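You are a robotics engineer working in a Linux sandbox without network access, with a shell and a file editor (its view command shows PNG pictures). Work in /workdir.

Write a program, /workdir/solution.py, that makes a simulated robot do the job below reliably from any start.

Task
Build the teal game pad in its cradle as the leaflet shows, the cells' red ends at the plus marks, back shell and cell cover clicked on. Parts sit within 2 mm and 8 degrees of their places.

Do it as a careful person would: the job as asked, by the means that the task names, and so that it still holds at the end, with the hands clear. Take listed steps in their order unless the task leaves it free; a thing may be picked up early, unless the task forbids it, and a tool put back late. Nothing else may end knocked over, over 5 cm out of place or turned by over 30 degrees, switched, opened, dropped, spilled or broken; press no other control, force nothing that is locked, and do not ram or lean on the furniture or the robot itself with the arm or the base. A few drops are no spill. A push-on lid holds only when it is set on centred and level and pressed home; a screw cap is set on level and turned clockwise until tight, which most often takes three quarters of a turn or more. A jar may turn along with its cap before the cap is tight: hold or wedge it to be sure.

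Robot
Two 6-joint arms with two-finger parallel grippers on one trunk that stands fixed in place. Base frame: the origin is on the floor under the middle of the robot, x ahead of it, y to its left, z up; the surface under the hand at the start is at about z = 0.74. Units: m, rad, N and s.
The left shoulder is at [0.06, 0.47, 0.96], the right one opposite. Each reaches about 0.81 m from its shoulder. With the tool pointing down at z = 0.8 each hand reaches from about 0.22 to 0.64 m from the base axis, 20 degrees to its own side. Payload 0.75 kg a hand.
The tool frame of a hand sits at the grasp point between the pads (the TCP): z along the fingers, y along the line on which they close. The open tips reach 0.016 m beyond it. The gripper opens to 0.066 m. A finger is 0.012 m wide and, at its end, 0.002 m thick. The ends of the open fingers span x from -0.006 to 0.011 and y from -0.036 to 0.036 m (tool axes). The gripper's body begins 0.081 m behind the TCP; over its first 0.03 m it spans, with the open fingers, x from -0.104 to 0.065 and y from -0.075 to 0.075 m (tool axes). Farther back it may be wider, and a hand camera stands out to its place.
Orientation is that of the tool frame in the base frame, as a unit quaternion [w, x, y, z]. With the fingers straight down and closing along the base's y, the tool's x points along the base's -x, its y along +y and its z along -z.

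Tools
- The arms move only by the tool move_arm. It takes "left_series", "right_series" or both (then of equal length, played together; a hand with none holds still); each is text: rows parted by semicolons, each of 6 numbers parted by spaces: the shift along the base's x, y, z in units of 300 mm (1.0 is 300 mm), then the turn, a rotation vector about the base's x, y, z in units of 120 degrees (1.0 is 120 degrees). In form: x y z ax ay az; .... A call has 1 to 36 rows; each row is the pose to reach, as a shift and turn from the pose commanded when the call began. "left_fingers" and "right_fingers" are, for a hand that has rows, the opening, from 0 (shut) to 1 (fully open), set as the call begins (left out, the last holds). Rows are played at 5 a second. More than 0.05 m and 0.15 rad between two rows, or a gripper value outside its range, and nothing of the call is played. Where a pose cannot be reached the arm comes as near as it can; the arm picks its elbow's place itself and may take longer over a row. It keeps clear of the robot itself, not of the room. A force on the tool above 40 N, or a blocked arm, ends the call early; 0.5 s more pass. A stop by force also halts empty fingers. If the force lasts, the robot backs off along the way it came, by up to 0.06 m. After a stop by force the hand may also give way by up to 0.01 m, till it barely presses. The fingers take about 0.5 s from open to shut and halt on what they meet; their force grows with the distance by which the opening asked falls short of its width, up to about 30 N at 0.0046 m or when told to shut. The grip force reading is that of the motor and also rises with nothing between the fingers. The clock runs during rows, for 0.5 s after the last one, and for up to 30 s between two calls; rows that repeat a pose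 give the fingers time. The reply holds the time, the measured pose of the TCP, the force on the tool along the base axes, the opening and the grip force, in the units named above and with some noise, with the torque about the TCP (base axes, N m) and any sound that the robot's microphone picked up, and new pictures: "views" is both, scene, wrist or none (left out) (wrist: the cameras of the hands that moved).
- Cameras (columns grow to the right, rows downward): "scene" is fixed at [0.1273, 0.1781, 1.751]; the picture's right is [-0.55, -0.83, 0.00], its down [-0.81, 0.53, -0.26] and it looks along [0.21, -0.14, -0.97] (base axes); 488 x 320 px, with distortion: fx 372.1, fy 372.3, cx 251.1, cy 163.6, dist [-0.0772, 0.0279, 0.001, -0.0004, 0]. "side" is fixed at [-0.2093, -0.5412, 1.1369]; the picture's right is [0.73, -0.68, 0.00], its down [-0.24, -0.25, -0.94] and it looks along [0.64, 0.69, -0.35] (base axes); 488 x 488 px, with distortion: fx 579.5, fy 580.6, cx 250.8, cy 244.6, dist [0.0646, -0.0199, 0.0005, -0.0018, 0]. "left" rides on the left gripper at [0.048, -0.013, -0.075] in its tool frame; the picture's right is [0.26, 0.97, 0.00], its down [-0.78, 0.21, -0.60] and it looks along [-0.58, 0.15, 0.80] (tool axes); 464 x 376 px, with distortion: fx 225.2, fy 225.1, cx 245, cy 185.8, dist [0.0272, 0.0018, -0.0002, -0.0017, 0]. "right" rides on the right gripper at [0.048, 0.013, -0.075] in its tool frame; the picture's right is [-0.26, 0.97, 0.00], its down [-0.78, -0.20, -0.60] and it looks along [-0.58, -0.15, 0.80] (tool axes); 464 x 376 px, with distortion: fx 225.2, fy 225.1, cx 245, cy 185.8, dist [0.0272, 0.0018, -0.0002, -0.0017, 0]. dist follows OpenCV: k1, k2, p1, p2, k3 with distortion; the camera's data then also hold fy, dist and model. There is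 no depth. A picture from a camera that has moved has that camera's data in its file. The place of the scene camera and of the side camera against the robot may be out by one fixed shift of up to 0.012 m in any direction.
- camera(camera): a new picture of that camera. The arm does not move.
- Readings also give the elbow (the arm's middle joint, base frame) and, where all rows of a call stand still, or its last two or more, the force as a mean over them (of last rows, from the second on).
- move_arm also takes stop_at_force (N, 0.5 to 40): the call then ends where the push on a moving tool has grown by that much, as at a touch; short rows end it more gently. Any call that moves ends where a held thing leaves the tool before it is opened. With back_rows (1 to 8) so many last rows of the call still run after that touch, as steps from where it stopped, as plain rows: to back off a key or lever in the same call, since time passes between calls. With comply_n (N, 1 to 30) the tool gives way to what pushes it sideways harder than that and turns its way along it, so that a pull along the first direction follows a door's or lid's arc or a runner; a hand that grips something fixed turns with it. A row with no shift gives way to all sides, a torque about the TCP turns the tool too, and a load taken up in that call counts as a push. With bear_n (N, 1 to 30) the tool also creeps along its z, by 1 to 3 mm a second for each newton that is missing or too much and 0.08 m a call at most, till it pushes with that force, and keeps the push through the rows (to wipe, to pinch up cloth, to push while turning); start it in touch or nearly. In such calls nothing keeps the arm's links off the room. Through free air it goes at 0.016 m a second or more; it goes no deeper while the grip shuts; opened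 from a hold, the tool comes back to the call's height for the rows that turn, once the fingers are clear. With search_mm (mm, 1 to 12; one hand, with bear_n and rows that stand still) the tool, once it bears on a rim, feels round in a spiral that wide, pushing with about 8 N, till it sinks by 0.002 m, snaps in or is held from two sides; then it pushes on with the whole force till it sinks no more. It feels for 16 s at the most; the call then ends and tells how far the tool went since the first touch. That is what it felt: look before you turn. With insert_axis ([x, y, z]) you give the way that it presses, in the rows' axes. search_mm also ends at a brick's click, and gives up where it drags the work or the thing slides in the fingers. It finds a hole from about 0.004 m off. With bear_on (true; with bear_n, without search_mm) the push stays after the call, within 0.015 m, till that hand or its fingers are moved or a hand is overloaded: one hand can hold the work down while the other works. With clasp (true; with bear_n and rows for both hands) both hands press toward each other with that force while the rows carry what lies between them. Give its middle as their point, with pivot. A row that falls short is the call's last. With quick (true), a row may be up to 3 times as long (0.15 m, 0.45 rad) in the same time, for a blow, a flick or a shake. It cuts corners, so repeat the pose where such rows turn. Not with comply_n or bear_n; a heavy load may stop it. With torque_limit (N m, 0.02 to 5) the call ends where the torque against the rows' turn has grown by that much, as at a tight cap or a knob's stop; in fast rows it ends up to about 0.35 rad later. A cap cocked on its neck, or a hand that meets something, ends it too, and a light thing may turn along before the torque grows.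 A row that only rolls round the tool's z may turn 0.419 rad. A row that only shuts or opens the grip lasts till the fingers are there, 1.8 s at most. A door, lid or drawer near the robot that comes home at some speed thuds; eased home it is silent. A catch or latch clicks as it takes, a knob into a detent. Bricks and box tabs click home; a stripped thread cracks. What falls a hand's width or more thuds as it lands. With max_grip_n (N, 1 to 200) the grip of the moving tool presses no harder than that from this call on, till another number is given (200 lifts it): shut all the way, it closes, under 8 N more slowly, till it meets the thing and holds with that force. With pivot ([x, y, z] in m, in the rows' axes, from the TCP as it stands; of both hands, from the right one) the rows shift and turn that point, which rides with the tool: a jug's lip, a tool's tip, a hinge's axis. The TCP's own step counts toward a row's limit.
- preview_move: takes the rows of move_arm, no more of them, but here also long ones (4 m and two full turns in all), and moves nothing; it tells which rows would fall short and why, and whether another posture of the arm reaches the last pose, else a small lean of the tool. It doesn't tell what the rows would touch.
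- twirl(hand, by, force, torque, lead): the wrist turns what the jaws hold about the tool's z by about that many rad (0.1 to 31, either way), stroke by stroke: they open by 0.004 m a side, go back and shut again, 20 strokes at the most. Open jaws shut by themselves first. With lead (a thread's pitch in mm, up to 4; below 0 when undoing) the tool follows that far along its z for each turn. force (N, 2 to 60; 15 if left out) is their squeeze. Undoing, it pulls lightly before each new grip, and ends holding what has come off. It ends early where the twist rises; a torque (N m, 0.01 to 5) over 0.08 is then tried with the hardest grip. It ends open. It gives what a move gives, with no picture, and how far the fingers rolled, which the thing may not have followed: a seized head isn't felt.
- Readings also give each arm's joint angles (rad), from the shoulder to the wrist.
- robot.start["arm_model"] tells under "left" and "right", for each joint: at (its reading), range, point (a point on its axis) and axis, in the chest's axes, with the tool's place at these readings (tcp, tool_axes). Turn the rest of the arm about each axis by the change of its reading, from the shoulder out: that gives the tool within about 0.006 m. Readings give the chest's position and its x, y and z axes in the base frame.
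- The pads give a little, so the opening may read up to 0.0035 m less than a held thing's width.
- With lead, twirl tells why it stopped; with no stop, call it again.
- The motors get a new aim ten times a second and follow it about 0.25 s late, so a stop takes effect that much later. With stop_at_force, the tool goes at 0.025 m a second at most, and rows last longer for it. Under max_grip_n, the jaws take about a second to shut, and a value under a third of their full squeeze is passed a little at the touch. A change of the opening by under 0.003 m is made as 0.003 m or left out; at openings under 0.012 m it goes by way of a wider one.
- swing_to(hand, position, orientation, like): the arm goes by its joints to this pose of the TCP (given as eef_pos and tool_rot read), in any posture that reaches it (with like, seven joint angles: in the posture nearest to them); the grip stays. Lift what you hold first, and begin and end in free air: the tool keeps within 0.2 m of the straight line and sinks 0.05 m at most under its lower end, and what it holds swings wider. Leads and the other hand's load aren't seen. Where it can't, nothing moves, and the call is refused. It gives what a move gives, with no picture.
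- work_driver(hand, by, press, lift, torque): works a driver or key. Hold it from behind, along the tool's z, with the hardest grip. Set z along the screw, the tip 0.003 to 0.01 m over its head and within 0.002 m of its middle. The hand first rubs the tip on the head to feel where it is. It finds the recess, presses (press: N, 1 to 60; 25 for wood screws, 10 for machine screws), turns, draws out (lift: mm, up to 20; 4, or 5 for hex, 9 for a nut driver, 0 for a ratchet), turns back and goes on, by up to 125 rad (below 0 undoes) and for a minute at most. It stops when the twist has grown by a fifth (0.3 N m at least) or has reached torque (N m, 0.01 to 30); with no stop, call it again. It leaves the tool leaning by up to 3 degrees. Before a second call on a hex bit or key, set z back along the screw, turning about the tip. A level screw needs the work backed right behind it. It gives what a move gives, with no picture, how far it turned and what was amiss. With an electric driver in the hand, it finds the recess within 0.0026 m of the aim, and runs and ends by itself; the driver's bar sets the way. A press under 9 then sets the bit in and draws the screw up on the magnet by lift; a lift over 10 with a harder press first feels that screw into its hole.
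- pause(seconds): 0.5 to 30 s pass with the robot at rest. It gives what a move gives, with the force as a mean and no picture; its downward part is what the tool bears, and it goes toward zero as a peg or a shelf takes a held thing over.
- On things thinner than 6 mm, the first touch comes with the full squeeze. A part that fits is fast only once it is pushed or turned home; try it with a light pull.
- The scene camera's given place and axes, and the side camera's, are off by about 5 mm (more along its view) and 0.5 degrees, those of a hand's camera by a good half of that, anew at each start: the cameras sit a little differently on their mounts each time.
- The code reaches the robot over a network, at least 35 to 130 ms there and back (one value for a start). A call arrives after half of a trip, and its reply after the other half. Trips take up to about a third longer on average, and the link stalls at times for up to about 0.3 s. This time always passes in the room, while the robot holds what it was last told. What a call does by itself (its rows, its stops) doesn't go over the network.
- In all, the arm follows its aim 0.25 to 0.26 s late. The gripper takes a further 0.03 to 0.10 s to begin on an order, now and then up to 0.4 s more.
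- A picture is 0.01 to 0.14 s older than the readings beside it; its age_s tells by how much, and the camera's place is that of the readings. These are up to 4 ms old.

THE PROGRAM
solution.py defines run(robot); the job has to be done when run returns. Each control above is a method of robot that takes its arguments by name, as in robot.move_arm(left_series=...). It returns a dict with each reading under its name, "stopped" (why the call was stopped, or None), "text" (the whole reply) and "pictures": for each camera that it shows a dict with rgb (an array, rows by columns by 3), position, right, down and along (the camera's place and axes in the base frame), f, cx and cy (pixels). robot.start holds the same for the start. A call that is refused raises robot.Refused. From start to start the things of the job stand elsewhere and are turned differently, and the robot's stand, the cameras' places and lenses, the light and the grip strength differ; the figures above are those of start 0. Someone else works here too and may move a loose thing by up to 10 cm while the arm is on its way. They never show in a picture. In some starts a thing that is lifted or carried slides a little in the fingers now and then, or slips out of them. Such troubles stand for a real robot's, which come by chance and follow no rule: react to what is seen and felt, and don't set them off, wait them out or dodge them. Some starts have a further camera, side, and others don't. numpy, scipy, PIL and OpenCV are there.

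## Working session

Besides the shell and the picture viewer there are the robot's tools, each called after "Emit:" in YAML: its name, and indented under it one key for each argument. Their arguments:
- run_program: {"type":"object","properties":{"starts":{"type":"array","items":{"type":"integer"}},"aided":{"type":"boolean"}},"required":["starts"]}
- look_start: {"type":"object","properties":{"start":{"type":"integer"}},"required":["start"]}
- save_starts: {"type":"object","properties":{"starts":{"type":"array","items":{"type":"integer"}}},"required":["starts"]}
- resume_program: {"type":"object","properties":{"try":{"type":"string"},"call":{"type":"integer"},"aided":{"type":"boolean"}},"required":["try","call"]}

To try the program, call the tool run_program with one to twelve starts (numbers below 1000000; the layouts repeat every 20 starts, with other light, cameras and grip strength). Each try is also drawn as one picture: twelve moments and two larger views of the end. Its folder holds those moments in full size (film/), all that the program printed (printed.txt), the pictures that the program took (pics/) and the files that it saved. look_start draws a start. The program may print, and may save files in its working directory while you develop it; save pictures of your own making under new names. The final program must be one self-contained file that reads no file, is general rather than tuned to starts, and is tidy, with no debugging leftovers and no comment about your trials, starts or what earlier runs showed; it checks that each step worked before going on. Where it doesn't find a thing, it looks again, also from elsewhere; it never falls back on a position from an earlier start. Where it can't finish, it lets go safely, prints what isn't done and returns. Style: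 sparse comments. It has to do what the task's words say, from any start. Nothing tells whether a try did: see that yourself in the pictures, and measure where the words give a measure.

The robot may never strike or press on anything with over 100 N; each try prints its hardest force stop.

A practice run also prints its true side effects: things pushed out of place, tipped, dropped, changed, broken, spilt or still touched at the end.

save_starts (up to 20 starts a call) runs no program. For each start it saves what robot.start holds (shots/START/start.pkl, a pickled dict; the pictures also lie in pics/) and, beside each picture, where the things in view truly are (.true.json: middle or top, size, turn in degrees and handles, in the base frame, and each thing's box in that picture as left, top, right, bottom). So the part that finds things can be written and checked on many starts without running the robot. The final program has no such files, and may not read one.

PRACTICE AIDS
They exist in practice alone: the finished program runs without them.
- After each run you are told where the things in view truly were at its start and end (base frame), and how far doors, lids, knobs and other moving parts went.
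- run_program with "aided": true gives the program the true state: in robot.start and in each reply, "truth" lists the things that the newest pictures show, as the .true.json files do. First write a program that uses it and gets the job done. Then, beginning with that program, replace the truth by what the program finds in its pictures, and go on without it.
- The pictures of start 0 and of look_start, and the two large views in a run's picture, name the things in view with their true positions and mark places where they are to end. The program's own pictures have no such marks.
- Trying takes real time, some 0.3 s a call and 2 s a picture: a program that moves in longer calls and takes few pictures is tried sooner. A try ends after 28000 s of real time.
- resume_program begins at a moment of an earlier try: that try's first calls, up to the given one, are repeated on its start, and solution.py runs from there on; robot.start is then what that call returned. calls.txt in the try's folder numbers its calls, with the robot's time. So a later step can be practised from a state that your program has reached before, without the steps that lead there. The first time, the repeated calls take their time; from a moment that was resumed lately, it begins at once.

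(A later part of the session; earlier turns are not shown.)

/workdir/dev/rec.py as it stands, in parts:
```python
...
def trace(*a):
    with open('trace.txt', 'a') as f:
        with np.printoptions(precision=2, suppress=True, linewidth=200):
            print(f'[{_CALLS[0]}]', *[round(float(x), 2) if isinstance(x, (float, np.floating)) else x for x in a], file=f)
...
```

```bash
cd /workdir; cat > tr.sh <<'E'
#!/bin/bash
# tr.sh RUN [from] [to] [pattern]
awk -v a=${2:-0} -v b=${3:-99999} '{n=substr($1,2)+0; if(n>=a&&n<=b)print}' /workdir/runs/$1/trace.txt | grep -E "${4:-STEP|LAND|WIGGLE|HOME|CHECK|SETBACK|seek|gap|PRESS|push|heard|stopped}" | sed -E 's/ +/ /g; s/\[ /[/g; s/ \]/]/g' | cut -c1-${W:-150}
E
chmod +x tr.sh; ./tr.sh 020_start42 0 420 | grep -v "key \[.*round"
```

```text
[49] STEP pink key left 2.31 seat lean 0.05 0.1 [290.92 133.46 747.59] width 10.9 True
[55] gap 9.5 10.9 18.8 miss [0.8 -0.28 -0.6 -0.02 0.28 0.02]
[61] LAND pink key [-0.03 0.06 3.31 -0.04 -0. -0.13] [-8.08 -0.08 2.7]
[62] HOME pink key [0.6 -0.24 0.56 -0.08 -0.08 -0.03] [-7.71 0.11 3.4]
[64] CHECK pink key 0.74 95 [0.22 0.12 0.73 0.02 1.09 0.]
[64] STEP orange key right 5.04 relay lean 5.89 6.0 [552.76 -321.3 748.82] width 10.9 True
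[70] gap 9.5 10.9 19.4 miss [-0.56 0.77 -0.65 -0.01 -0.01 0.02]
[76] STEP orange key left 1.63 seat lean 6.0 5.92 [311.33 -0.43 747.25] width 10.9 True
[82] gap 9.8 10.9 18.8 miss [0.68 -1.06 -0.22 0.29 0.08 -0.03]
[89] LAND orange key [-0.15 -0.26 4.16 -0.05 -0.16 0.07] [-0.15 -0.13 1.8]
[90] HOME orange key [0.3 -0.23 0.97 -0.25 -0.56 0.25] [-6.15 0.15 1.8]
[92] CHECK orange key 0.7 64 [0.34 0.19 0.26 -0.1 0.95 -0.]
[92] STEP purple key right 6.85 relay lean 11.98 12.0 [532.84 -70.66 748.06] width 10.9 True
[102] gap 9.8 10.9 19.2 miss [-0.51 0.39 1.06 -0.12 -0.22 0.09]
[108] STEP purple key left 1.98 seat lean 0.0 0.37 [309.63 -0.17 747.25] width 10.9 True
[118] gap 9.5 10.9 20.3 miss [1.02 1.51 1.11 -0.08 -0.28 -0.09]
[124] LAND purple key [1.11 0.79 5.31 -0.25 -0.22 -0.1] [-9.14 -0.57 1.3]
[125] WIGGLE purple key [0.04 0.79 5.04 -0.21 -0.44 -0.03] [5.39 0.58 -1.6]
[126] HOME purple key [1.96 0.64 5.16 -0.32 -0.54 -0.03] [-11.23 0.61 2.]
[131] LAND purple key [-0.56 -0.11 3.35 0.08 0.28 -0.05] [-2.54 0.06 2.3]
[132] HOME purple key [0.27 0.23 -0.62 0.4 -0.14 0.02] [-1.48 0.25 6.]
[134] CHECK purple key 0.63 87 [0.11 -0.03 0.06 -0.52 0.38 -0.]
[134] STEP white key right 4.73 relay lean 5.83 6.0 [326.7 -284.96 748.7] width 10.9 True
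[140] gap 9.8 10.9 19.3 miss [-0.46 -0.15 -0.16 -0.06 0.08 0.22]
[145] STEP white key left 1.28 seat lean 6.0 5.86 [310.65 2.25 747.25] width 10.9 True
[151] gap 9.8 10.9 18.7 miss [-0. 0.4 -0.32 0.05 -0.01 -0.05]
[158] LAND white key [-0.42 0.27 2.98 0.33 -0.03 -0.03] [-9.12 0.12 1.]
[159] HOME white key [-0.35 0.19 0.58 0.06 0.27 -0.05] [-2. -0.81 7.5]
[161] CHECK white key 0.66 95 [-0.09 -0.22 0.67 0.4 -0.73 0.]
[161] STEP menu key left 2.46 seat lean 0.03 0.37 [297.87 -43.23 745.83] width 7.35 True
[167] gap 5.9 7.35 25.5 miss [0.72 -0.91 -0.25 0.18 0.29 0.05]
[173] LAND menu key [0.71 -0.19 4.19 -0.36 -0.34 -0.03] [3.1 0.74 8.5]
[174] WIGGLE menu key [0.23 0.4 4.19 -0.3 -0.23 0.11] [7.14 0. -0.2]
[175] HOME menu key [0.38 0.36 4.13 -0.32 -0.24 0.1] [-9.84 1.38 7.6]
[180] LAND menu key [0.51 -0.13 4.4 -0.04 -0.06 0.13] [-9.2 0.33 1.7]
[181] WIGGLE menu key [-0.82 0.79 2.23 -0.2 -0.14 -0.03] [8.64 -0.76 -1.1]
[182] HOME menu key [-0.56 0.27 0.02 0.01 0.17 0.2] [-11.03 0.17 2.7]
[184] CHECK menu key 0.74 57 [-0.26 0.09 -0.04 0.92 0.36 -1.06]
[184] STEP menu key right 6.45 seat lean 23.85 24.03 [520.61 -288.25 748.41] width 7.35 True
[194] gap 5.9 7.35 30.1 miss [-0.2 0.28 0.1 0.19 0.17 -0.78]
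[201] LAND menu key [0.76 0.17 4.09 0.13 -0.25 0.18] [-12.54 1.09 2.]
[202] WIGGLE menu key [-0.11 -2.21 4.24 0.2 -0.27 -0.19] [-11.93 0.81 2.2]
[203] HOME menu key [1.35 -0.81 4.25 0.24 -0.22 0.09] [-8.75 0.03 1.6]
[208] LAND menu key [1.31 -1.15 5.09 0.28 -0.41 -0.04] [-1.12 -0.52 1.]
[209] WIGGLE menu key [-0.69 -0.1 2.07 -0.1 0.02 0.07] [-11.78 0.29 1.3]
[210] HOME menu key [-0.13 0.22 -0.25 -0.15 0.01 0.12] [-10.04 0.53 1.9]
[212] CHECK menu key 0.75 48 [0.05 0.07 -0.34 2.28 0.61 -0.79]
[212] STEP cross key right 3.3 seat lean 18.34 18.09 [531.42 -215. 748.98] width 25.6 True
[217] gap 24.1 25.6 18.1 miss [0.02 0.59 -0.4 -0.14 -0.11 -0.06]
[223] LAND cross key [0.12 0.83 5.21 -0.04 0.01 -0.07] [5.14 -1.49 -0.3]
[224] HOME cross key [0.41 0.84 3.92 0.12 -0.09 0.] [-5.14 0.42 6.]
[229] LAND cross key [-1.08 0.9 3.95 0.01 0.39 -0.01] [-5.14 -0.5 3.1]
[230] HOME cross key [0.99 0.92 3.93 0.3 0.07 -0.07] [-10.95 -0.53 6.8]
[235] LAND cross key [-0.36 0.64 3.87 0.28 0.06 -0.2] [4.75 0.03 6.4]
[236] HOME cross key [0.89 0.15 3.89 0.23 -0.24 0.03] [-10.23 0.63 5.2]
[241] LAND cross key [-1.15 -0.63 4.07 -0.36 0.05 0.19] [-1.22 -0.27 3.2]
[242] HOME cross key [0.76 0.39 3.91 0.23 -0.07 0.05] [-5.25 -1.13 8.]
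[247] LAND cross key [-0.59 -0.46 3.93 -0.31 -0.16 0.35] [-1.16 -0.35 3.7]
[248] HOME cross key [0.5 -0.19 3.93 0.16 -0.08 0.06] [-3.83 -0.02 8.8]
[253] LAND cross key [-0.3 -0.51 4.02 -0.13 -0.08 0.05] [-1.84 -0.02 2.8]
[254] HOME cross key [1.68 0.59 3.94 0.42 -0.17 -0.16] [-4.14 -0.43 5.2]
[254] SETBACK the cross key does not go in
[259] STEP cross key right 3.32 seat lean 18.0 18.17 [347.24 -149.31 749.4] width 25.6 True
[260] STEP cross key right 3.29 seat lean 17.95 18.17 [340.82 -148.71 749.15] width 25.6 True
[265] gap 24.5 25.6 19.2 miss [0.35 1.45 -0.52 -0.32 0.28 0.]
[271] LAND cross key [0.84 -0.47 5. -0.14 0.02 -0.11] [-8.99 0.11 1.4]
[272] HOME cross key [-0. 0.49 -0.04 -0.54 0.35 0.16] [1.93 -0.84 1.]
[274] CHECK cross key 0.72 159 [-0.03 -0.06 -1.2 2.04 -0.24 -0.2]
[274] STEP motor left 0.91 seat lean 12.16 11.91 [317.44 -84. 751.55] width 13.6 True
[288] gap 12.9 13.6 18.8 miss [1.44 -0.02 0.53 -0.09 -0.1 0.16]
[294] LAND motor [-0.17 0.47 4.71 0.21 -0.21 0.14] [0.51 0.17 5.3]
[295] HOME motor [0.1 0.39 3.85 -0.13 -0.63 0.24] [-5.64 -0.45 4.9]
[300] LAND motor [0.22 0.3 4.31 0.41 -0.06 -0.53] [-0.63 0.12 2.]
[301] HOME motor [0.64 0.1 2.68 -0.33 -0.15 0.21] [0.65 0.94 8.3]
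[306] LAND motor [0.94 -0.22 4.06 -0.53 -0.35 -0.01] [2.18 -0.26 2.6]
[307] HOME motor [1.19 0.59 1.82 0.02 -0.35 0.12] [-7.82 -0.97 3.1]
[309] CHECK motor 0.77 42 [-0.24 -0.03 -0.07 0.04 -0.81 -0.]
[309] STEP motor right 1.31 seat lean 17.92 18.01 [398.06 -158.88 752.09] width 13.6 True
[315] gap 12.9 13.6 19.2 miss [-1.04 0.92 -0.81 -0.38 -0.24 -0.28]
[321] LAND motor [-0.85 -0.59 4.76 -0.5 -0.07 0.2] [-0.71 -0.12 0.7]
[322] HOME motor [0.5 0.09 4.48 0.27 0.1 -0.06] [-1.22 -0.46 5.8]
[327] LAND motor [0.43 0.81 5.56 0.61 -0.08 -0.58] [1.11 -0.74 5.1]
[328] WIGGLE motor [0.05 0.58 5.18 0.22 -0.1 0.38] [1.58 0.8 -0.9]
[329] HOME motor [2.86 -1.27 3.93 0.37 -0.47 0.26] [-6.97 -1.34 4.5]
[334] LAND motor [0.45 0.34 5.47 -0.05 -0.09 0.08] [3.23 1.38 -2.4]
[335] WIGGLE motor [-1.04 -1.31 5.89 0.05 0.02 0.22] [5.93 -0.47 -1.1]
[336] HOME motor [0.54 0.34 5.8 0.29 -0.1 0.08] [-7.12 0.72 1.]
[341] LAND motor [0.11 0.48 4.81 -0.06 -0.06 -0.34] [-3.97 -0.3 4.9]
[342] HOME motor [0.63 0.63 5.34 0.26 -0.49 -0.73] [0.63 -0.37 6.4]
[347] LAND motor [0.23 0.55 5.04 0.07 -0.11 -0.17] [10.79 -0.97 -3.1]
[348] HOME motor [0.72 0.66 5.43 0.43 -0.58 -0.53] [-8.24 1.18 4.2]
[353] LAND motor [0.1 0.39 4.79 -0.33 0.03 -0.] [-0.72 -0.54 4.3]
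[354] HOME motor [0.98 0.6 3.42 0.54 -0.29 -0.35] [6.2 -0.9 9.8]
[354] SETBACK the motor does not go in
[359] STEP motor right 1.51 seat lean 18.0 17.96 [350.21 -147.93 751.95] width 13.6 True
[376] gap 12.9 13.6 18.2 miss [-0.65 -0.47 3.49 -0.23 0.2 0.21]
[378] SETBACK the grip on the motor failed
[381] seek motor 60 0.67@[355. -146. 756.] up1.00
[381] STEP motor right 1.47 seat lean 17.77 17.96 [355.12 -145.53 755.96] width 13.6 True
[387] gap 12.9 13.6 19.1 miss [0.35 1.3 -0.71 -0.36 -0.04 -0.35]
[393] LAND motor [0.17 0.04 4.48 0.22 0.05 -0.02] [-1.36 -0.61 3.]
[394] HOME motor [1.46 -0.2 2.99 0.46 -0.22 -0.13] [-9.52 1.39 5.2]
[399] LAND motor [-0.04 -0.16 4.17 -0.09 -0.19 0.14] [-0.76 0.65 2.8]
[400] HOME motor [1.04 -0.65 2.74 0.31 -0.43 0.25] [-6.91 1.27 5.]
[405] LAND motor [-0.32 0.37 5.25 0.01 -0. -0.1] [3.62 0.42 1.8]
[406] WIGGLE motor [1.41 2.07 2.62 -0.01 0.24 0.48] [2.14 0.81 1.4]
[407] HOME motor [1.42 2.13 2.36 0.01 0.1 0.3] [8.71 0.6 -1.9]
[409] CHECK motor 0.83 61 [1.17 -0.69 0.73 1.56 1.03 -0.]
[409] STEP shoulder key left 5.22 seat lean 11.8 12.04 [370.38 147.65 746.64] width 6.9 True
[415] gap 6.3 6.9 30.0 miss [-0.06 -1.49 -0.8 0.31 0.16 1.25]
```

View /workdir/runs/020_start42/film.png

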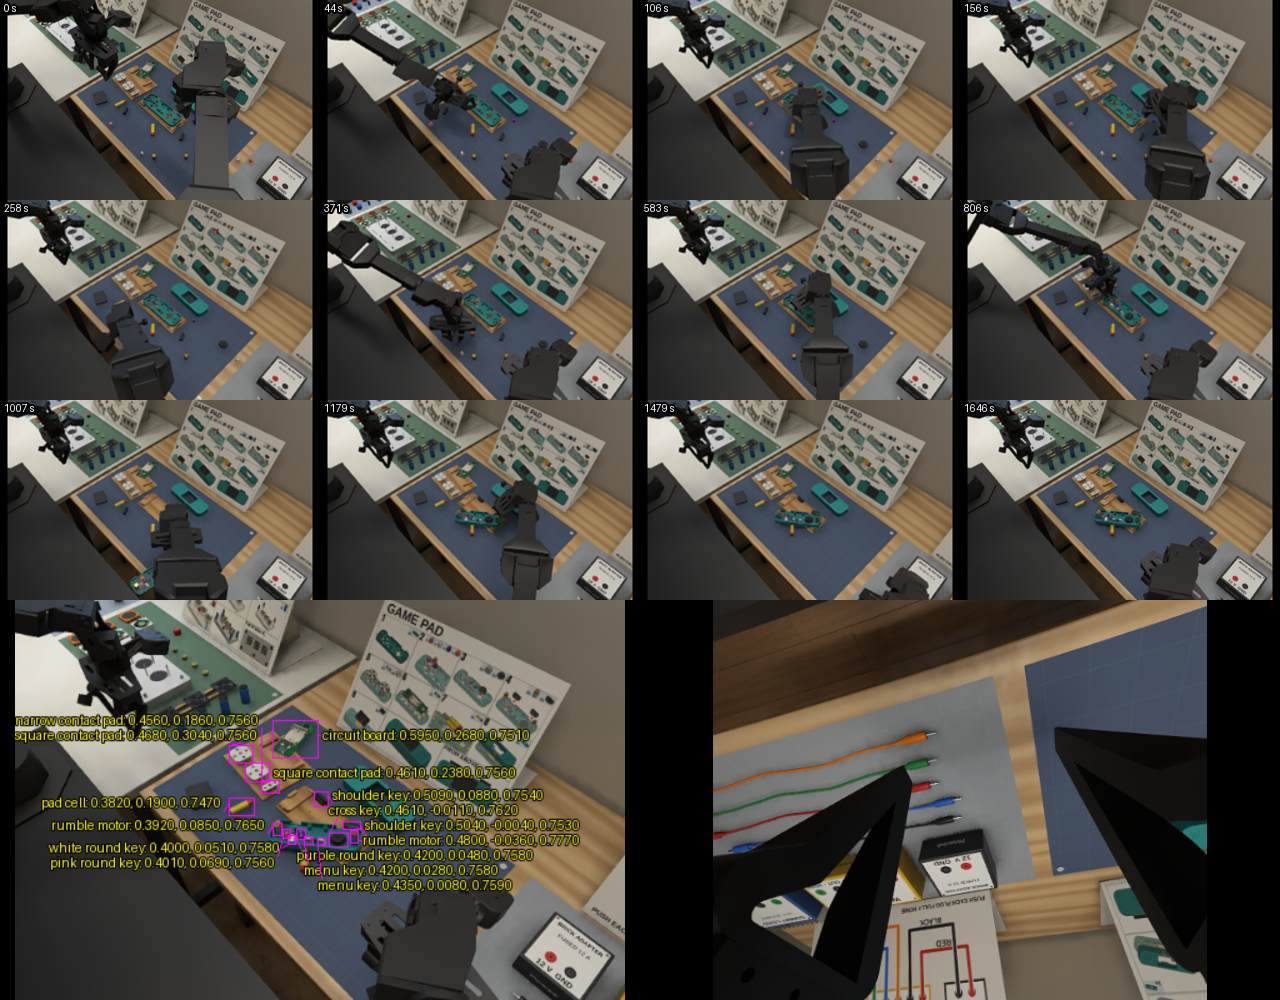

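```bash
cd /workdir && wc -l src/*.py dev/*.py && cat src/a_geometry.py src/b_arm.py
```

```text
   226 src/a_geometry.py
   230 src/b_arm.py
   215 src/c_vision.py
    87 src/d_fingers.py
   164 src/e_parts.py
    46 src/f_calibration.py
   142 src/g_planning.py
   270 src/h_search.py
   433 src/i_job.py
    44 dev/cal9.py
    27 dev/col.py
    18 dev/colplot.py
     7 dev/crops.py
     8 dev/data.py
    17 dev/det.py
    30 dev/e1.py
    19 dev/e2.py
    27 dev/e3.py
    60 dev/e4.py
    49 dev/e5.py
   104 dev/eng.py
    51 dev/fingerfit.py
    34 dev/kin.py
    89 dev/lib0.py
    41 dev/logs.py
    16 dev/mkref.py
    43 dev/models.py
    23 dev/ortho.py
    21 dev/plot.py
    14 dev/rank.py
    60 dev/rec.py
    19 dev/sets.py
    47 dev/shellfit.py
    22 dev/show.py
    11 dev/sp.py
    35 dev/sv.py
    16 dev/t1.py
     5 dev/t10.py
     9 dev/t11.py
    32 dev/t12.py
    46 dev/t13.py
     3 dev/t14.py
    24 dev/t15.py
     7 dev/t16.py
    29 dev/t17.py
    18 dev/t18.py
    11 dev/t19.py
    15 dev/t2.py
    27 dev/t20.py
    15 dev/t21.py
     9 dev/t22.py
     7 dev/t23.py
     9 dev/t24.py
    15 dev/t25.py
    14 dev/t26.py
     6 dev/t27.py
    16 dev/t28.py
    10 dev/t29.py
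     6 dev/t3.py
    12 dev/t30.py
    26 dev/t31.py
     9 dev/t32.py
     9 dev/t33.py
     3 dev/t34.py
    11 dev/t35.py
    12 dev/t36.py
     7 dev/t37.py
    11 dev/t38.py
     4 dev/t39.py
     8 dev/t4.py
    18 dev/t40.py
    26 dev/t41.py
    15 dev/t42.py
    20 dev/t43.py
    15 dev/t44.py
    15 dev/t45.py
    10 dev/t46.py
    12 dev/t47.py
    14 dev/t48.py
    12 dev/t49.py
    17 dev/t5.py
    36 dev/t6.py
    14 dev/t7.py
    18 dev/t8.py
    33 dev/t9.py
    13 dev/v8.py
   132 dev/x1.py
    36 dev/x2.py
    16 dev/x3.py
    38 dev/x4.py
    43 dev/x5.py
    28 dev/x6.py
  3791 total
"""Builds the teal game pad in its cradle. Lengths are in mm, poses are 4x4 matrices."""
import contextlib
import itertools
from dataclasses import dataclass
from functools import cached_property

import cv2
import numpy as np
from scipy.spatial import ConvexHull, cKDTree
from scipy.spatial.transform import Rotation

X, Y, Z = np.eye(3)
TABLE = 740.0


# ---------------------------------------------------------------- geometry

def unit(v):
    v = np.asarray(v, float)
    return v / np.maximum(np.linalg.norm(v, axis=-1, keepdims=True), 1e-12)


def spin(vector):
    return cv2.Rodrigues(np.asarray(vector, float))[0]


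def spin_of(matrix):
    return Rotation.from_matrix(matrix[:3, :3]).as_rotvec()


def pose(at=(0, 0, 0), turn=None):
    T = np.eye(4)
    T[:3, 3] = at
    if turn is not None:
        T[:3, :3] = turn
    return T


def turned(axis, degrees, at=(0, 0, 0)):
    return pose(at, spin(np.asarray(axis, float) * np.radians(degrees)))


def inverse(T):
    return pose(-T[:3, :3].T @ T[:3, 3], T[:3, :3].T)


def carry(T, points):
    return np.asarray(points, float) @ T[:3, :3].T + T[:3, 3]


def carry_all(poses, points):
    return points @ np.swapaxes(poses[:, :3, :3], 1, 2) + poses[:, None, :3, 3]


def lifted(T, height):
    T = T.copy()
    T[..., 2, 3] += height
    return T


def nudged(T, step):
    """T shifted by step[:3] and turned about its own origin by step[3:], in the outer frame's axes."""
    return pose(T[:3, 3] + step[:3], spin(step[3:]) @ T[:3, :3])


def shifted(T, shift):
    return pose(T[:3, 3] + shift, T[:3, :3])


def difference(A, B):
    """The step that nudges B onto A."""
    return np.r_[A[:3, 3] - B[:3, 3], spin_of(A[:3, :3] @ B[:3, :3].T)]


def angle(a, b):
    return np.degrees(np.arccos(np.clip(unit(a) @ unit(b), -1, 1)))


def levelled(T):
    return turned(Z, heading(T), T[:3, 3])


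def heading(T):
    return np.degrees(np.arctan2(T[1, 0], T[0, 0]))


def disc(diameter, x=0.0, y=0.0):
    a = np.linspace(0, 2 * np.pi, max(32, 4 * round(0.7 * diameter)), endpoint=False)
    return np.c_[np.cos(a), np.sin(a)] * diameter / 2 + (x, y)


def rect(length, width, x=0.0, y=0.0, corner=0.0):
    signs = np.array([(1, 1), (-1, 1), (-1, -1), (1, -1)])
    centres = signs * (length / 2 - corner, width / 2 - corner) + (x, y)
    if not corner:
        return centres
    a = np.radians(np.arange(4)[:, None] * 90 + np.linspace(0, 90, 7))
    return (centres[:, None] + corner * np.stack([np.cos(a), np.sin(a)], -1)).reshape(-1, 2)


def plus(length, width, x=0.0, y=0.0):
    arm = np.array([(length, -width), (length, width), (width, width)]) / 2
    return np.vstack([arm @ spin(Z * k * np.pi / 2)[:2, :2].T for k in range(4)]) + (x, y)


@dataclass
class Prism:
    outline: np.ndarray
    low: float
    high: float
    colour: str
    holes: tuple = ()
    drawn: str = 'all'


class Shape:
    """A rigid thing as a stack of prisms: its solid, its edges and points on its skin."""
    CELL = 0.2

    def __init__(self, *prisms, spacing=1.0):
        self.prisms, self.spacing = prisms, spacing
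        flat = np.vstack([p.outline for p in prisms])
        self.levels = np.unique([(p.low, p.high) for p in prisms])
        self.low = np.r_[flat.min(0), self.levels[0]]
        self.high = np.r_[flat.max(0), self.levels[-1]]
        self.middle = (self.low + self.high) / 2
        self.radius = np.linalg.norm(self.high - self.middle)
        self._fill()
        self._trace()

    def _fill(self):
        size = np.ceil((self.high - self.low)[:2] / self.CELL).astype(int) + 5
        self.grid = np.zeros((len(self.levels) + 1, size[1], size[0]), np.uint8)
        for index, p in enumerate(self.prisms, 1):
            mask = np.zeros(self.grid.shape[1:], np.uint8)
            for ring, value in [(p.outline, 1)] + [(hole, 0) for hole in p.holes]:
                corners = ((ring - self.low[:2]) / self.CELL + 2) * 16
                cv2.fillPoly(mask, [np.round(corners).astype(np.int32)], value, shift=4)
            first, last = np.searchsorted(self.levels, (p.low, p.high)) + 1
            self.grid[first:last, mask > 0] = index

    def inside(self, points):
        """The number of the prism at each point, or 0."""
        cell = (points[..., :2] - self.low[:2]) / self.CELL + 2.5
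        column = np.clip(cell[..., 0].astype(int), 0, self.grid.shape[2] - 1)
        row = np.clip(cell[..., 1].astype(int), 0, self.grid.shape[1] - 1)
        return self.grid[np.searchsorted(self.levels, points[..., 2]), row, column]

    def _along(self, a, b):
        n = max(1, round(np.linalg.norm(b - a) / self.spacing))
        return a + (b - a) * ((np.arange(n) + 0.5) / n)[:, None]

    def _trace(self):
        rows = []

        def add(a, b, first, second, smooth):
            points = self._along(a, b)
            rows.append(np.c_[points, np.tile(np.r_[unit(b - a), first, second, smooth], (len(points), 1))])

        for p in self.prisms:
            for ring in [p.outline] + [hole[::-1] for hole in p.holes] if p.drawn != 'none' else []:
                after = np.roll(ring, -1, 0)
                outward = np.cross(unit(np.c_[after - ring, np.zeros(len(ring))]), Z)
                for a, b, out, before in zip(ring, after, outward, np.roll(outward, 1, 0)):
                    add(np.r_[a, p.high], np.r_[b, p.high], Z, out, False)
                    if p.drawn == 'all':
                        add(np.r_[a, p.low], np.r_[b, p.low], -Z, out, False)
                    if p.drawn == 'all' and p.high - p.low > 1.7:
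                        add(np.r_[a, p.low], np.r_[a, p.high], before, out, before @ out > 0.9)
        rows = np.vstack(rows)
        points, first, second, smooth = rows[:, :3], rows[:, 6:9], rows[:, 9:12], rows[:, 12] > 0
        sides = np.stack([a * first + b * second for a in (1, -1) for b in (1, -1)])
        around = self.inside(points + 0.4 * sides)
        filled = (around > 0).sum(0)
        colours = np.array([''] + [p.colour for p in self.prisms])[around]
        painted = (filled == 2) & np.any([(colours[k] != colours[3]) & (around[k] > 0) for k in range(3)], 0)
        self.kept = np.where(smooth, around[0] == 0, (filled % 2 == 1) | painted)
        free = unit(np.where(smooth[:, None], sides[0], (sides * (around == 0)[..., None]).sum(0)))
        self.all_points = points
        self.points, self.tangents, self.first, self.second, self.smooth, self.free = (
            a[self.kept] for a in (points, rows[:, 3:6], first, second, smooth, free))

    @cached_property
    def skin(self):
        """Points about a millimetre apart on the surface, in mixed order, their normals and the numbers of their prisms."""
        counts = np.ceil((self.high - self.low) / 0.9).astype(int)
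        lines = [np.linspace(a + 0.15, b - 0.15, n + 1) for a, b, n in zip(self.low, self.high, counts)]
        lattice = np.stack(np.meshgrid(*lines, indexing='ij'), -1)
        number = self.inside(lattice)
        empty = np.pad(number == 0, 1, constant_values=True)
        sides = [(sign * np.eye(3)[k], np.roll(empty, -sign, k)[1:-1, 1:-1, 1:-1]) for k in range(3) for sign in (1, -1)]
        outer = (number > 0) & np.any([free for _, free in sides], 0)
        order = np.random.default_rng(0).permutation(outer.sum())
        return lattice[outer][order], unit(sum(np.outer(free[outer], way) for way, free in sides))[order], number[outer][order]

    @cached_property
    def corners(self):
        return np.array([(*xy, z) for p in self.prisms for xy in p.outline for z in (p.low, p.high)])

    @cached_property
    def centroid(self):
        xy = (np.indices(self.grid.shape[:0:-1]).T - 2) * self.CELL + self.low[:2]
        slabs = [(layer > 0, a, b) for layer, a, b in zip(self.grid[1:], self.levels, self.levels[1:])]
        return np.average([(*xy[solid].mean(0), (a + b) / 2) for solid, a, b in slabs], 0,
                          [solid.sum() * (b - a) for solid, a, b in slabs])

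    def hides(self, points, eye):
        """Which points the solid hides from the eye, all in the shape's frame."""
        way = unit(eye - points)
        way = np.where(abs(way) < 1e-9, 1e-9, way)
        spans = (np.stack([self.low, self.high])[:, None] - points) / way
        near, far = np.maximum(spans.min(0).max(1), 0), spans.max(0).min(1)
        hidden = np.zeros(len(points), bool)
        k = np.flatnonzero(far > near)
        if len(k):
            steps = int(np.clip((far - near)[k].max() / 0.6, 2, 70))
            t = near[k, None] + (far - near)[k, None] * np.linspace(0, 1, steps) ** 1.3
            hidden[k] = self.inside(points[k, None] + way[k, None] * t[..., None]).any(1)
        return hidden

    def facing(self, eye):
        """Indices of the edge points that can be seen from the eye."""
        way = eye - self.points
        contour = ((way * self.first).sum(1) > 0) != ((way * self.second).sum(1) > 0)
        k = np.flatnonzero((contour | ~self.smooth) & (abs((unit(way) * self.tangents).sum(1)) < 0.95))
        return k[~self.hides(self.points[k] + 0.45 * self.free[k], eye)]


# ---------------------------------------------------------------- arms

UPPER_ARM, ELBOW_BEND, FOREARM, HAND = np.hypot(300, 60), np.arctan2(60, 300), 300.0, 199.8
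LOWEST = np.array([-3.0, -1.5, 0.58, -2.9, 0.2, -3.05])
HIGHEST = np.array([3.0, 1.2, 2.9, 2.9, 2.15, 3.05])
STIFFNESS = np.array([165, 280, 450, 50, 160, 15]) * 1000.0
FULL_GAP = 66.0
SAFE_HEIGHT = 803.0
DRIFT_STEP = np.repeat([3, 0.015], 3)
DOWN = np.diag([-1.0, 1.0, -1.0])


class Setback(Exception):
    """Something went otherwise than planned; the step is tried anew."""


def about(axis, angles):
    return Rotation.from_rotvec(np.multiply.outer(np.ravel(angles), axis)).as_matrix().reshape(np.shape(angles) + (3, 3))


def aimed(at, yaw=0.0, lean=0.0):
    """A tool pose with the fingers down, leaning away from the camera's side, turned about the vertical."""
    return pose(at, spin(Z * np.radians(yaw)) @ spin(-Y * np.radians(lean)) @ DOWN)


class Arm:
    """One arm: its kinematics with their calibration, and moves that allow for sag and friction."""

    def __init__(self, robot, side):
        self.robot, self.side = robot, side
        self.sign = -1 if side == 'left' else 1
        self.shoulder = np.array([60.0, -470.0 * self.sign, 960.0])
        along = unit([-0.577, -0.1528 * self.sign, 0.8024])
        right = unit(np.cross(along, Z))
        self.nominal_mount = pose((48.2, 12.7 * self.sign, -74.7), np.c_[right, np.cross(along, right), along])
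        self.mount = self.nominal_mount.copy()
        self.errors = np.zeros(6)
        self.encoder_bias = np.zeros(6)
        self.drift, self.drift_doubt = np.zeros(6), 1.0
        self.home = aimed((270, -330 * self.sign, 960))
        self.mat = np.array([500.0, 0.0])
        self.opening = FULL_GAP
        self.load = self.hold = None
        self.snaps = 0
        self.note(robot.start)
        self.lose_aim()

    def forward(self, q):
        q = np.moveaxis(np.asarray(q, float), -1, 0)
        base = about(Z, self.sign * q[0])
        forearm = base @ about(Y, q[1] + q[2])
        R = forearm @ about(Z, self.sign * q[3]) @ about(Y, q[4]) @ about(Z, self.sign * q[5])
        T = np.zeros(R.shape[:-2] + (4, 4))
        T[..., :3, :3], T[..., 3, 3] = R, 1
        T[..., :3, 3] = self.shoulder + base @ about(Y, q[1]) @ (60, 0, 300) + FOREARM * forearm[..., 2] + HAND * R[..., 2]
        return T

    def backward(self, T):
        wrist = T[..., :3, 3] - HAND * T[..., :3, 2] - self.shoulder
        yaw = np.arctan2(wrist[..., 1], wrist[..., 0])
        cosine = ((wrist ** 2).sum(-1) - UPPER_ARM ** 2 - FOREARM ** 2) / (2 * UPPER_ARM * FOREARM)
        elbow = np.arccos(np.clip(cosine, -1, 1))
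        upper = (np.arctan2(np.hypot(wrist[..., 0], wrist[..., 1]), wrist[..., 2])
                 - np.arctan2(FOREARM * np.sin(elbow), UPPER_ARM + FOREARM * np.cos(elbow)))
        M = np.swapaxes(about(Z, yaw) @ about(Y, upper + elbow), -1, -2) @ T[..., :3, :3]
        return np.stack([self.sign * yaw, upper - ELBOW_BEND, elbow + ELBOW_BEND,
                         self.sign * np.arctan2(M[..., 1, 2], M[..., 0, 2]), np.arccos(np.clip(M[..., 2, 2], -1, 1)),
                         self.sign * np.arctan2(M[..., 2, 1], -M[..., 2, 0])], -1)

    def tool_at(self, q):
        return self.forward(q + self.errors)

    def joints_for(self, T):
        return self.backward(T) - self.errors

    @property
    def tool(self):
        return self.tool_at(self.q)

    @staticmethod
    def play(q):
        """How far the joints sag behind their aim, and the half width of their friction bands."""
        forearm = np.sin(q[1] + q[2])
        lever = 0.6 * np.sin(q[1] + ELBOW_BEND) + 0.3 * forearm
        return (np.array([0, 7.2 + 26.7 * lever, 10.4 * forearm - 3.7, 0, 1, 0]) / 1000,
                np.array([2.5, 10.5 + 14.5 * lever, 7.3, 3, 3.8, 2.5]) / 1000)

    def note(self, reply):
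        self.reply = reply
        self.snaps += 'snap' in str(reply.get('heard'))
        self.gap = 1000 * reply[self.side + '_finger_gap']
        self.force = np.array(reply[self.side + '_force'])
        encoders = np.delete(reply[self.side + '_joint angles'], 2)
        shot = (reply.get('pictures') or {}).get(self.side)
        self.picture = Picture(shot) if shot else None
        if shot:
            self.q = self.backward(self.picture.read @ inverse(self.nominal_mount))
            self.encoder_bias += 0.3 * (self.q - encoders - self.encoder_bias)
            self.picture.q, self.picture.gap, self.picture.arm = self.q, self.gap, self
            self.picture.pose = self.tool @ self.mount
            mask_fingers(self.picture, self.mount, self.gap)
        else:
            self.q = encoders + self.encoder_bias
        return self.picture

    def swing(self, q):
        """Goes by the joints; this also makes the commanded pose known."""
        T = nudged(self.forward(q), -self.drift)
        turn = Rotation.from_matrix(T[:3, :3]).as_quat(scalar_first=True)
        self.note(self.robot.swing_to(hand=self.side, position=list(T[:3, 3] / 1000), orientation=list(turn),
                                      like=list(np.insert(q, 2, 0))))
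        self.aim, self.astray = np.array(q), False

    def lose_aim(self):
        self.aim, self.astray = self.q - self.play(self.q)[0], True

    def leads(self, path):
        """The aims that bring the joints along the path."""
        sag, band = self.play(self.q)
        lead, before, aims = np.clip(self.aim + sag - self.q, -band, band), self.q, []
        for q in path:
            sag, band = self.play(q)
            lead = np.clip(lead + 10 * (q - before), -band, band)
            aims.append(q - sag + lead)
            before = q
        return aims

    def play_rows(self, aims, opening=None, look=False, **options):
        """Plays joint aims as rows, with more rows between those that lie too far apart."""
        rows, before = [], self.aim
        for aim in aims:
            for n in itertools.count(1):
                steps = before + np.outer(np.arange(n + 1) / n, aim - before)
                poses = self.forward(steps)
                if all((np.linalg.norm(difference(B, A).reshape(2, 3), axis=1) < (48, 0.147)).all()
                       for A, B in zip(poses, poses[1:])):
                    break
            rows += zip(steps[1:], poses[1:])
            before = aim
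        if opening is not None:
            self.opening = float(np.clip(opening, 0, FULL_GAP))
            options[self.side + '_fingers'] = self.opening / FULL_GAP
        while rows:
            batch, rows = rows[:36], rows[36:]
            start = self.forward(self.aim)
            scale = np.repeat([300, np.radians(120)], 3)
            options[self.side + '_series'] = ';'.join(
                ' '.join(f'{x:.7f}' for x in difference(T, start) / scale) for _, T in batch)
            self.note(self.robot.move_arm(views='wrist' if look and not rows else 'none', **options))
            self.aim = batch[-1][0]
            if self.reply['stopped'] or any('out of reach' in key for key in self.reply):
                trace('stopped', self.reply['stopped'], [v for k, v in self.reply.items() if 'of reach' in k])  # dev
                self.lose_aim()
                raise Setback(f"the {self.side} arm stopped: {self.reply['stopped'] or 'out of reach'}")

    def follow(self, path, rest=1, free=True, **options):
        """Moves along a path of joint angles; in free air it learns from where the arm ends up."""
        aims, before = self.leads(path), self.tool
        self.play_rows(aims + aims[-1:] * rest, **options)
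        record(self, path, free)  # dev
        self.drift_doubt += 0.03 + (0.03 * np.linalg.norm(difference(self.tool, before) * np.repeat([1, 200], 3))) ** 2
        if free:
            gain = min(self.drift_doubt / (self.drift_doubt + 0.25), 0.8)
            change = np.clip(gain * difference(self.forward(self.q), self.forward(path[-1])), -DRIFT_STEP, DRIFT_STEP)
            self.drift, self.drift_doubt = self.drift + change, 0.25 * gain
            self.aim = self.aim + np.linalg.solve(self.jacobian(self.aim), change)

    def stay(self, rows=1, **options):
        self.play_rows([self.aim] * rows, **options)

    def jacobian(self, q, point=(0, 0, 0)):
        here = self.forward(q) @ pose(point)
        return np.array([difference(T @ pose(point), here) for T in self.forward(q + 1e-5 * np.eye(6))]).T * 1e5

    def push(self, newtons):
        """Presses straight down with the fingertips, harder and harder, till something snaps."""
        rest, snaps, start = self.aim, self.snaps, self.tool @ pose(TIP)
        by_force = self.jacobian(self.q, TIP)[:3].T / STIFFNESS[:, None]
        outward, correction = unit((start[:3, 3] - self.shoulder) * (1, 1, 0)), 0.0
        for force in np.arange(7, newtons + 1, 4):
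            aim = rest + by_force @ (correction * outward - force * Z)
            self.play_rows([*np.linspace(self.aim, aim, 5)[1:], aim, aim])
            trace('   push', force, correction, difference(self.tool @ pose(TIP), start)[:3] @ np.c_[outward, np.cross(Z, outward), Z], self.force @ np.c_[outward, np.cross(Z, outward), Z])  # dev
            correction += 0.3 * np.sign(self.force @ outward) * max(abs(self.force @ outward) - 4, 0)
            if self.snaps > snaps:
                break
        self.play_rows(np.linspace(self.aim, rest, 4)[1:])

    def line(self, T, step=12.0, start=None):
        """Joints along a straight way to T."""
        start = self.tool if start is None else start
        way = difference(T, start)
        n = int(max(np.linalg.norm(way[:3]) / step, np.linalg.norm(way[3:]) / 0.1)) + 1
        return list(self.joints_for(np.array([nudged(start, way * (k + 1) / n) for k in range(n)])))

    def arc(self, q, start):
        """Joints along the way to q in joint space."""
        way = difference(self.tool_at(q), self.tool_at(start))
        n = int(max(np.linalg.norm(way[:3]) / 36, abs(q - start).max() / 0.125, np.linalg.norm(way[3:]) / 0.125)) + 1
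        return [start + (q - start) * (k + 1) / n for k in range(n)]

    def go(self, T, step=6.0, **options):
        self.follow(self.line(T, step), **options)

    def headroom(self, T):
        """How far the hand and its load would be above the safe height."""
        points = [BODY, on_fingers(finger_section(TIP[2]), FULL_GAP).reshape(-1, 3)]
        if self.load:
            points.append(carry(self.hold, self.load.kind.shape.corners))
        return carry(T, np.vstack(points))[:, 2].min() - SAFE_HEIGHT

    def travel(self, T, **options):
        """Up, across and down to T."""
        up, over = (lifted(U, max(0, -self.headroom(U))) for U in (self.tool, T))
        if self.astray:
            with contextlib.suppress(Setback):
                self.go(lifted(up, 20), 10, free=False)
            self.swing(np.clip(self.aim, LOWEST + 0.02, HIGHEST - 0.02))
            up = self.tool
        path = self.line(up, 15)
        for q in self.arc(self.joints_for(over), path[-1]):
            U = self.tool_at(q)
            q[1] += min(0, self.headroom(U)) / np.linalg.norm(U[:2, 3] - self.shoulder[:2])
            path.append(q)
        self.follow(path + self.line(T, 12, over), **options)

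    def holds(self, width):
        return width - 4.5 < self.gap < width + 1.5
```

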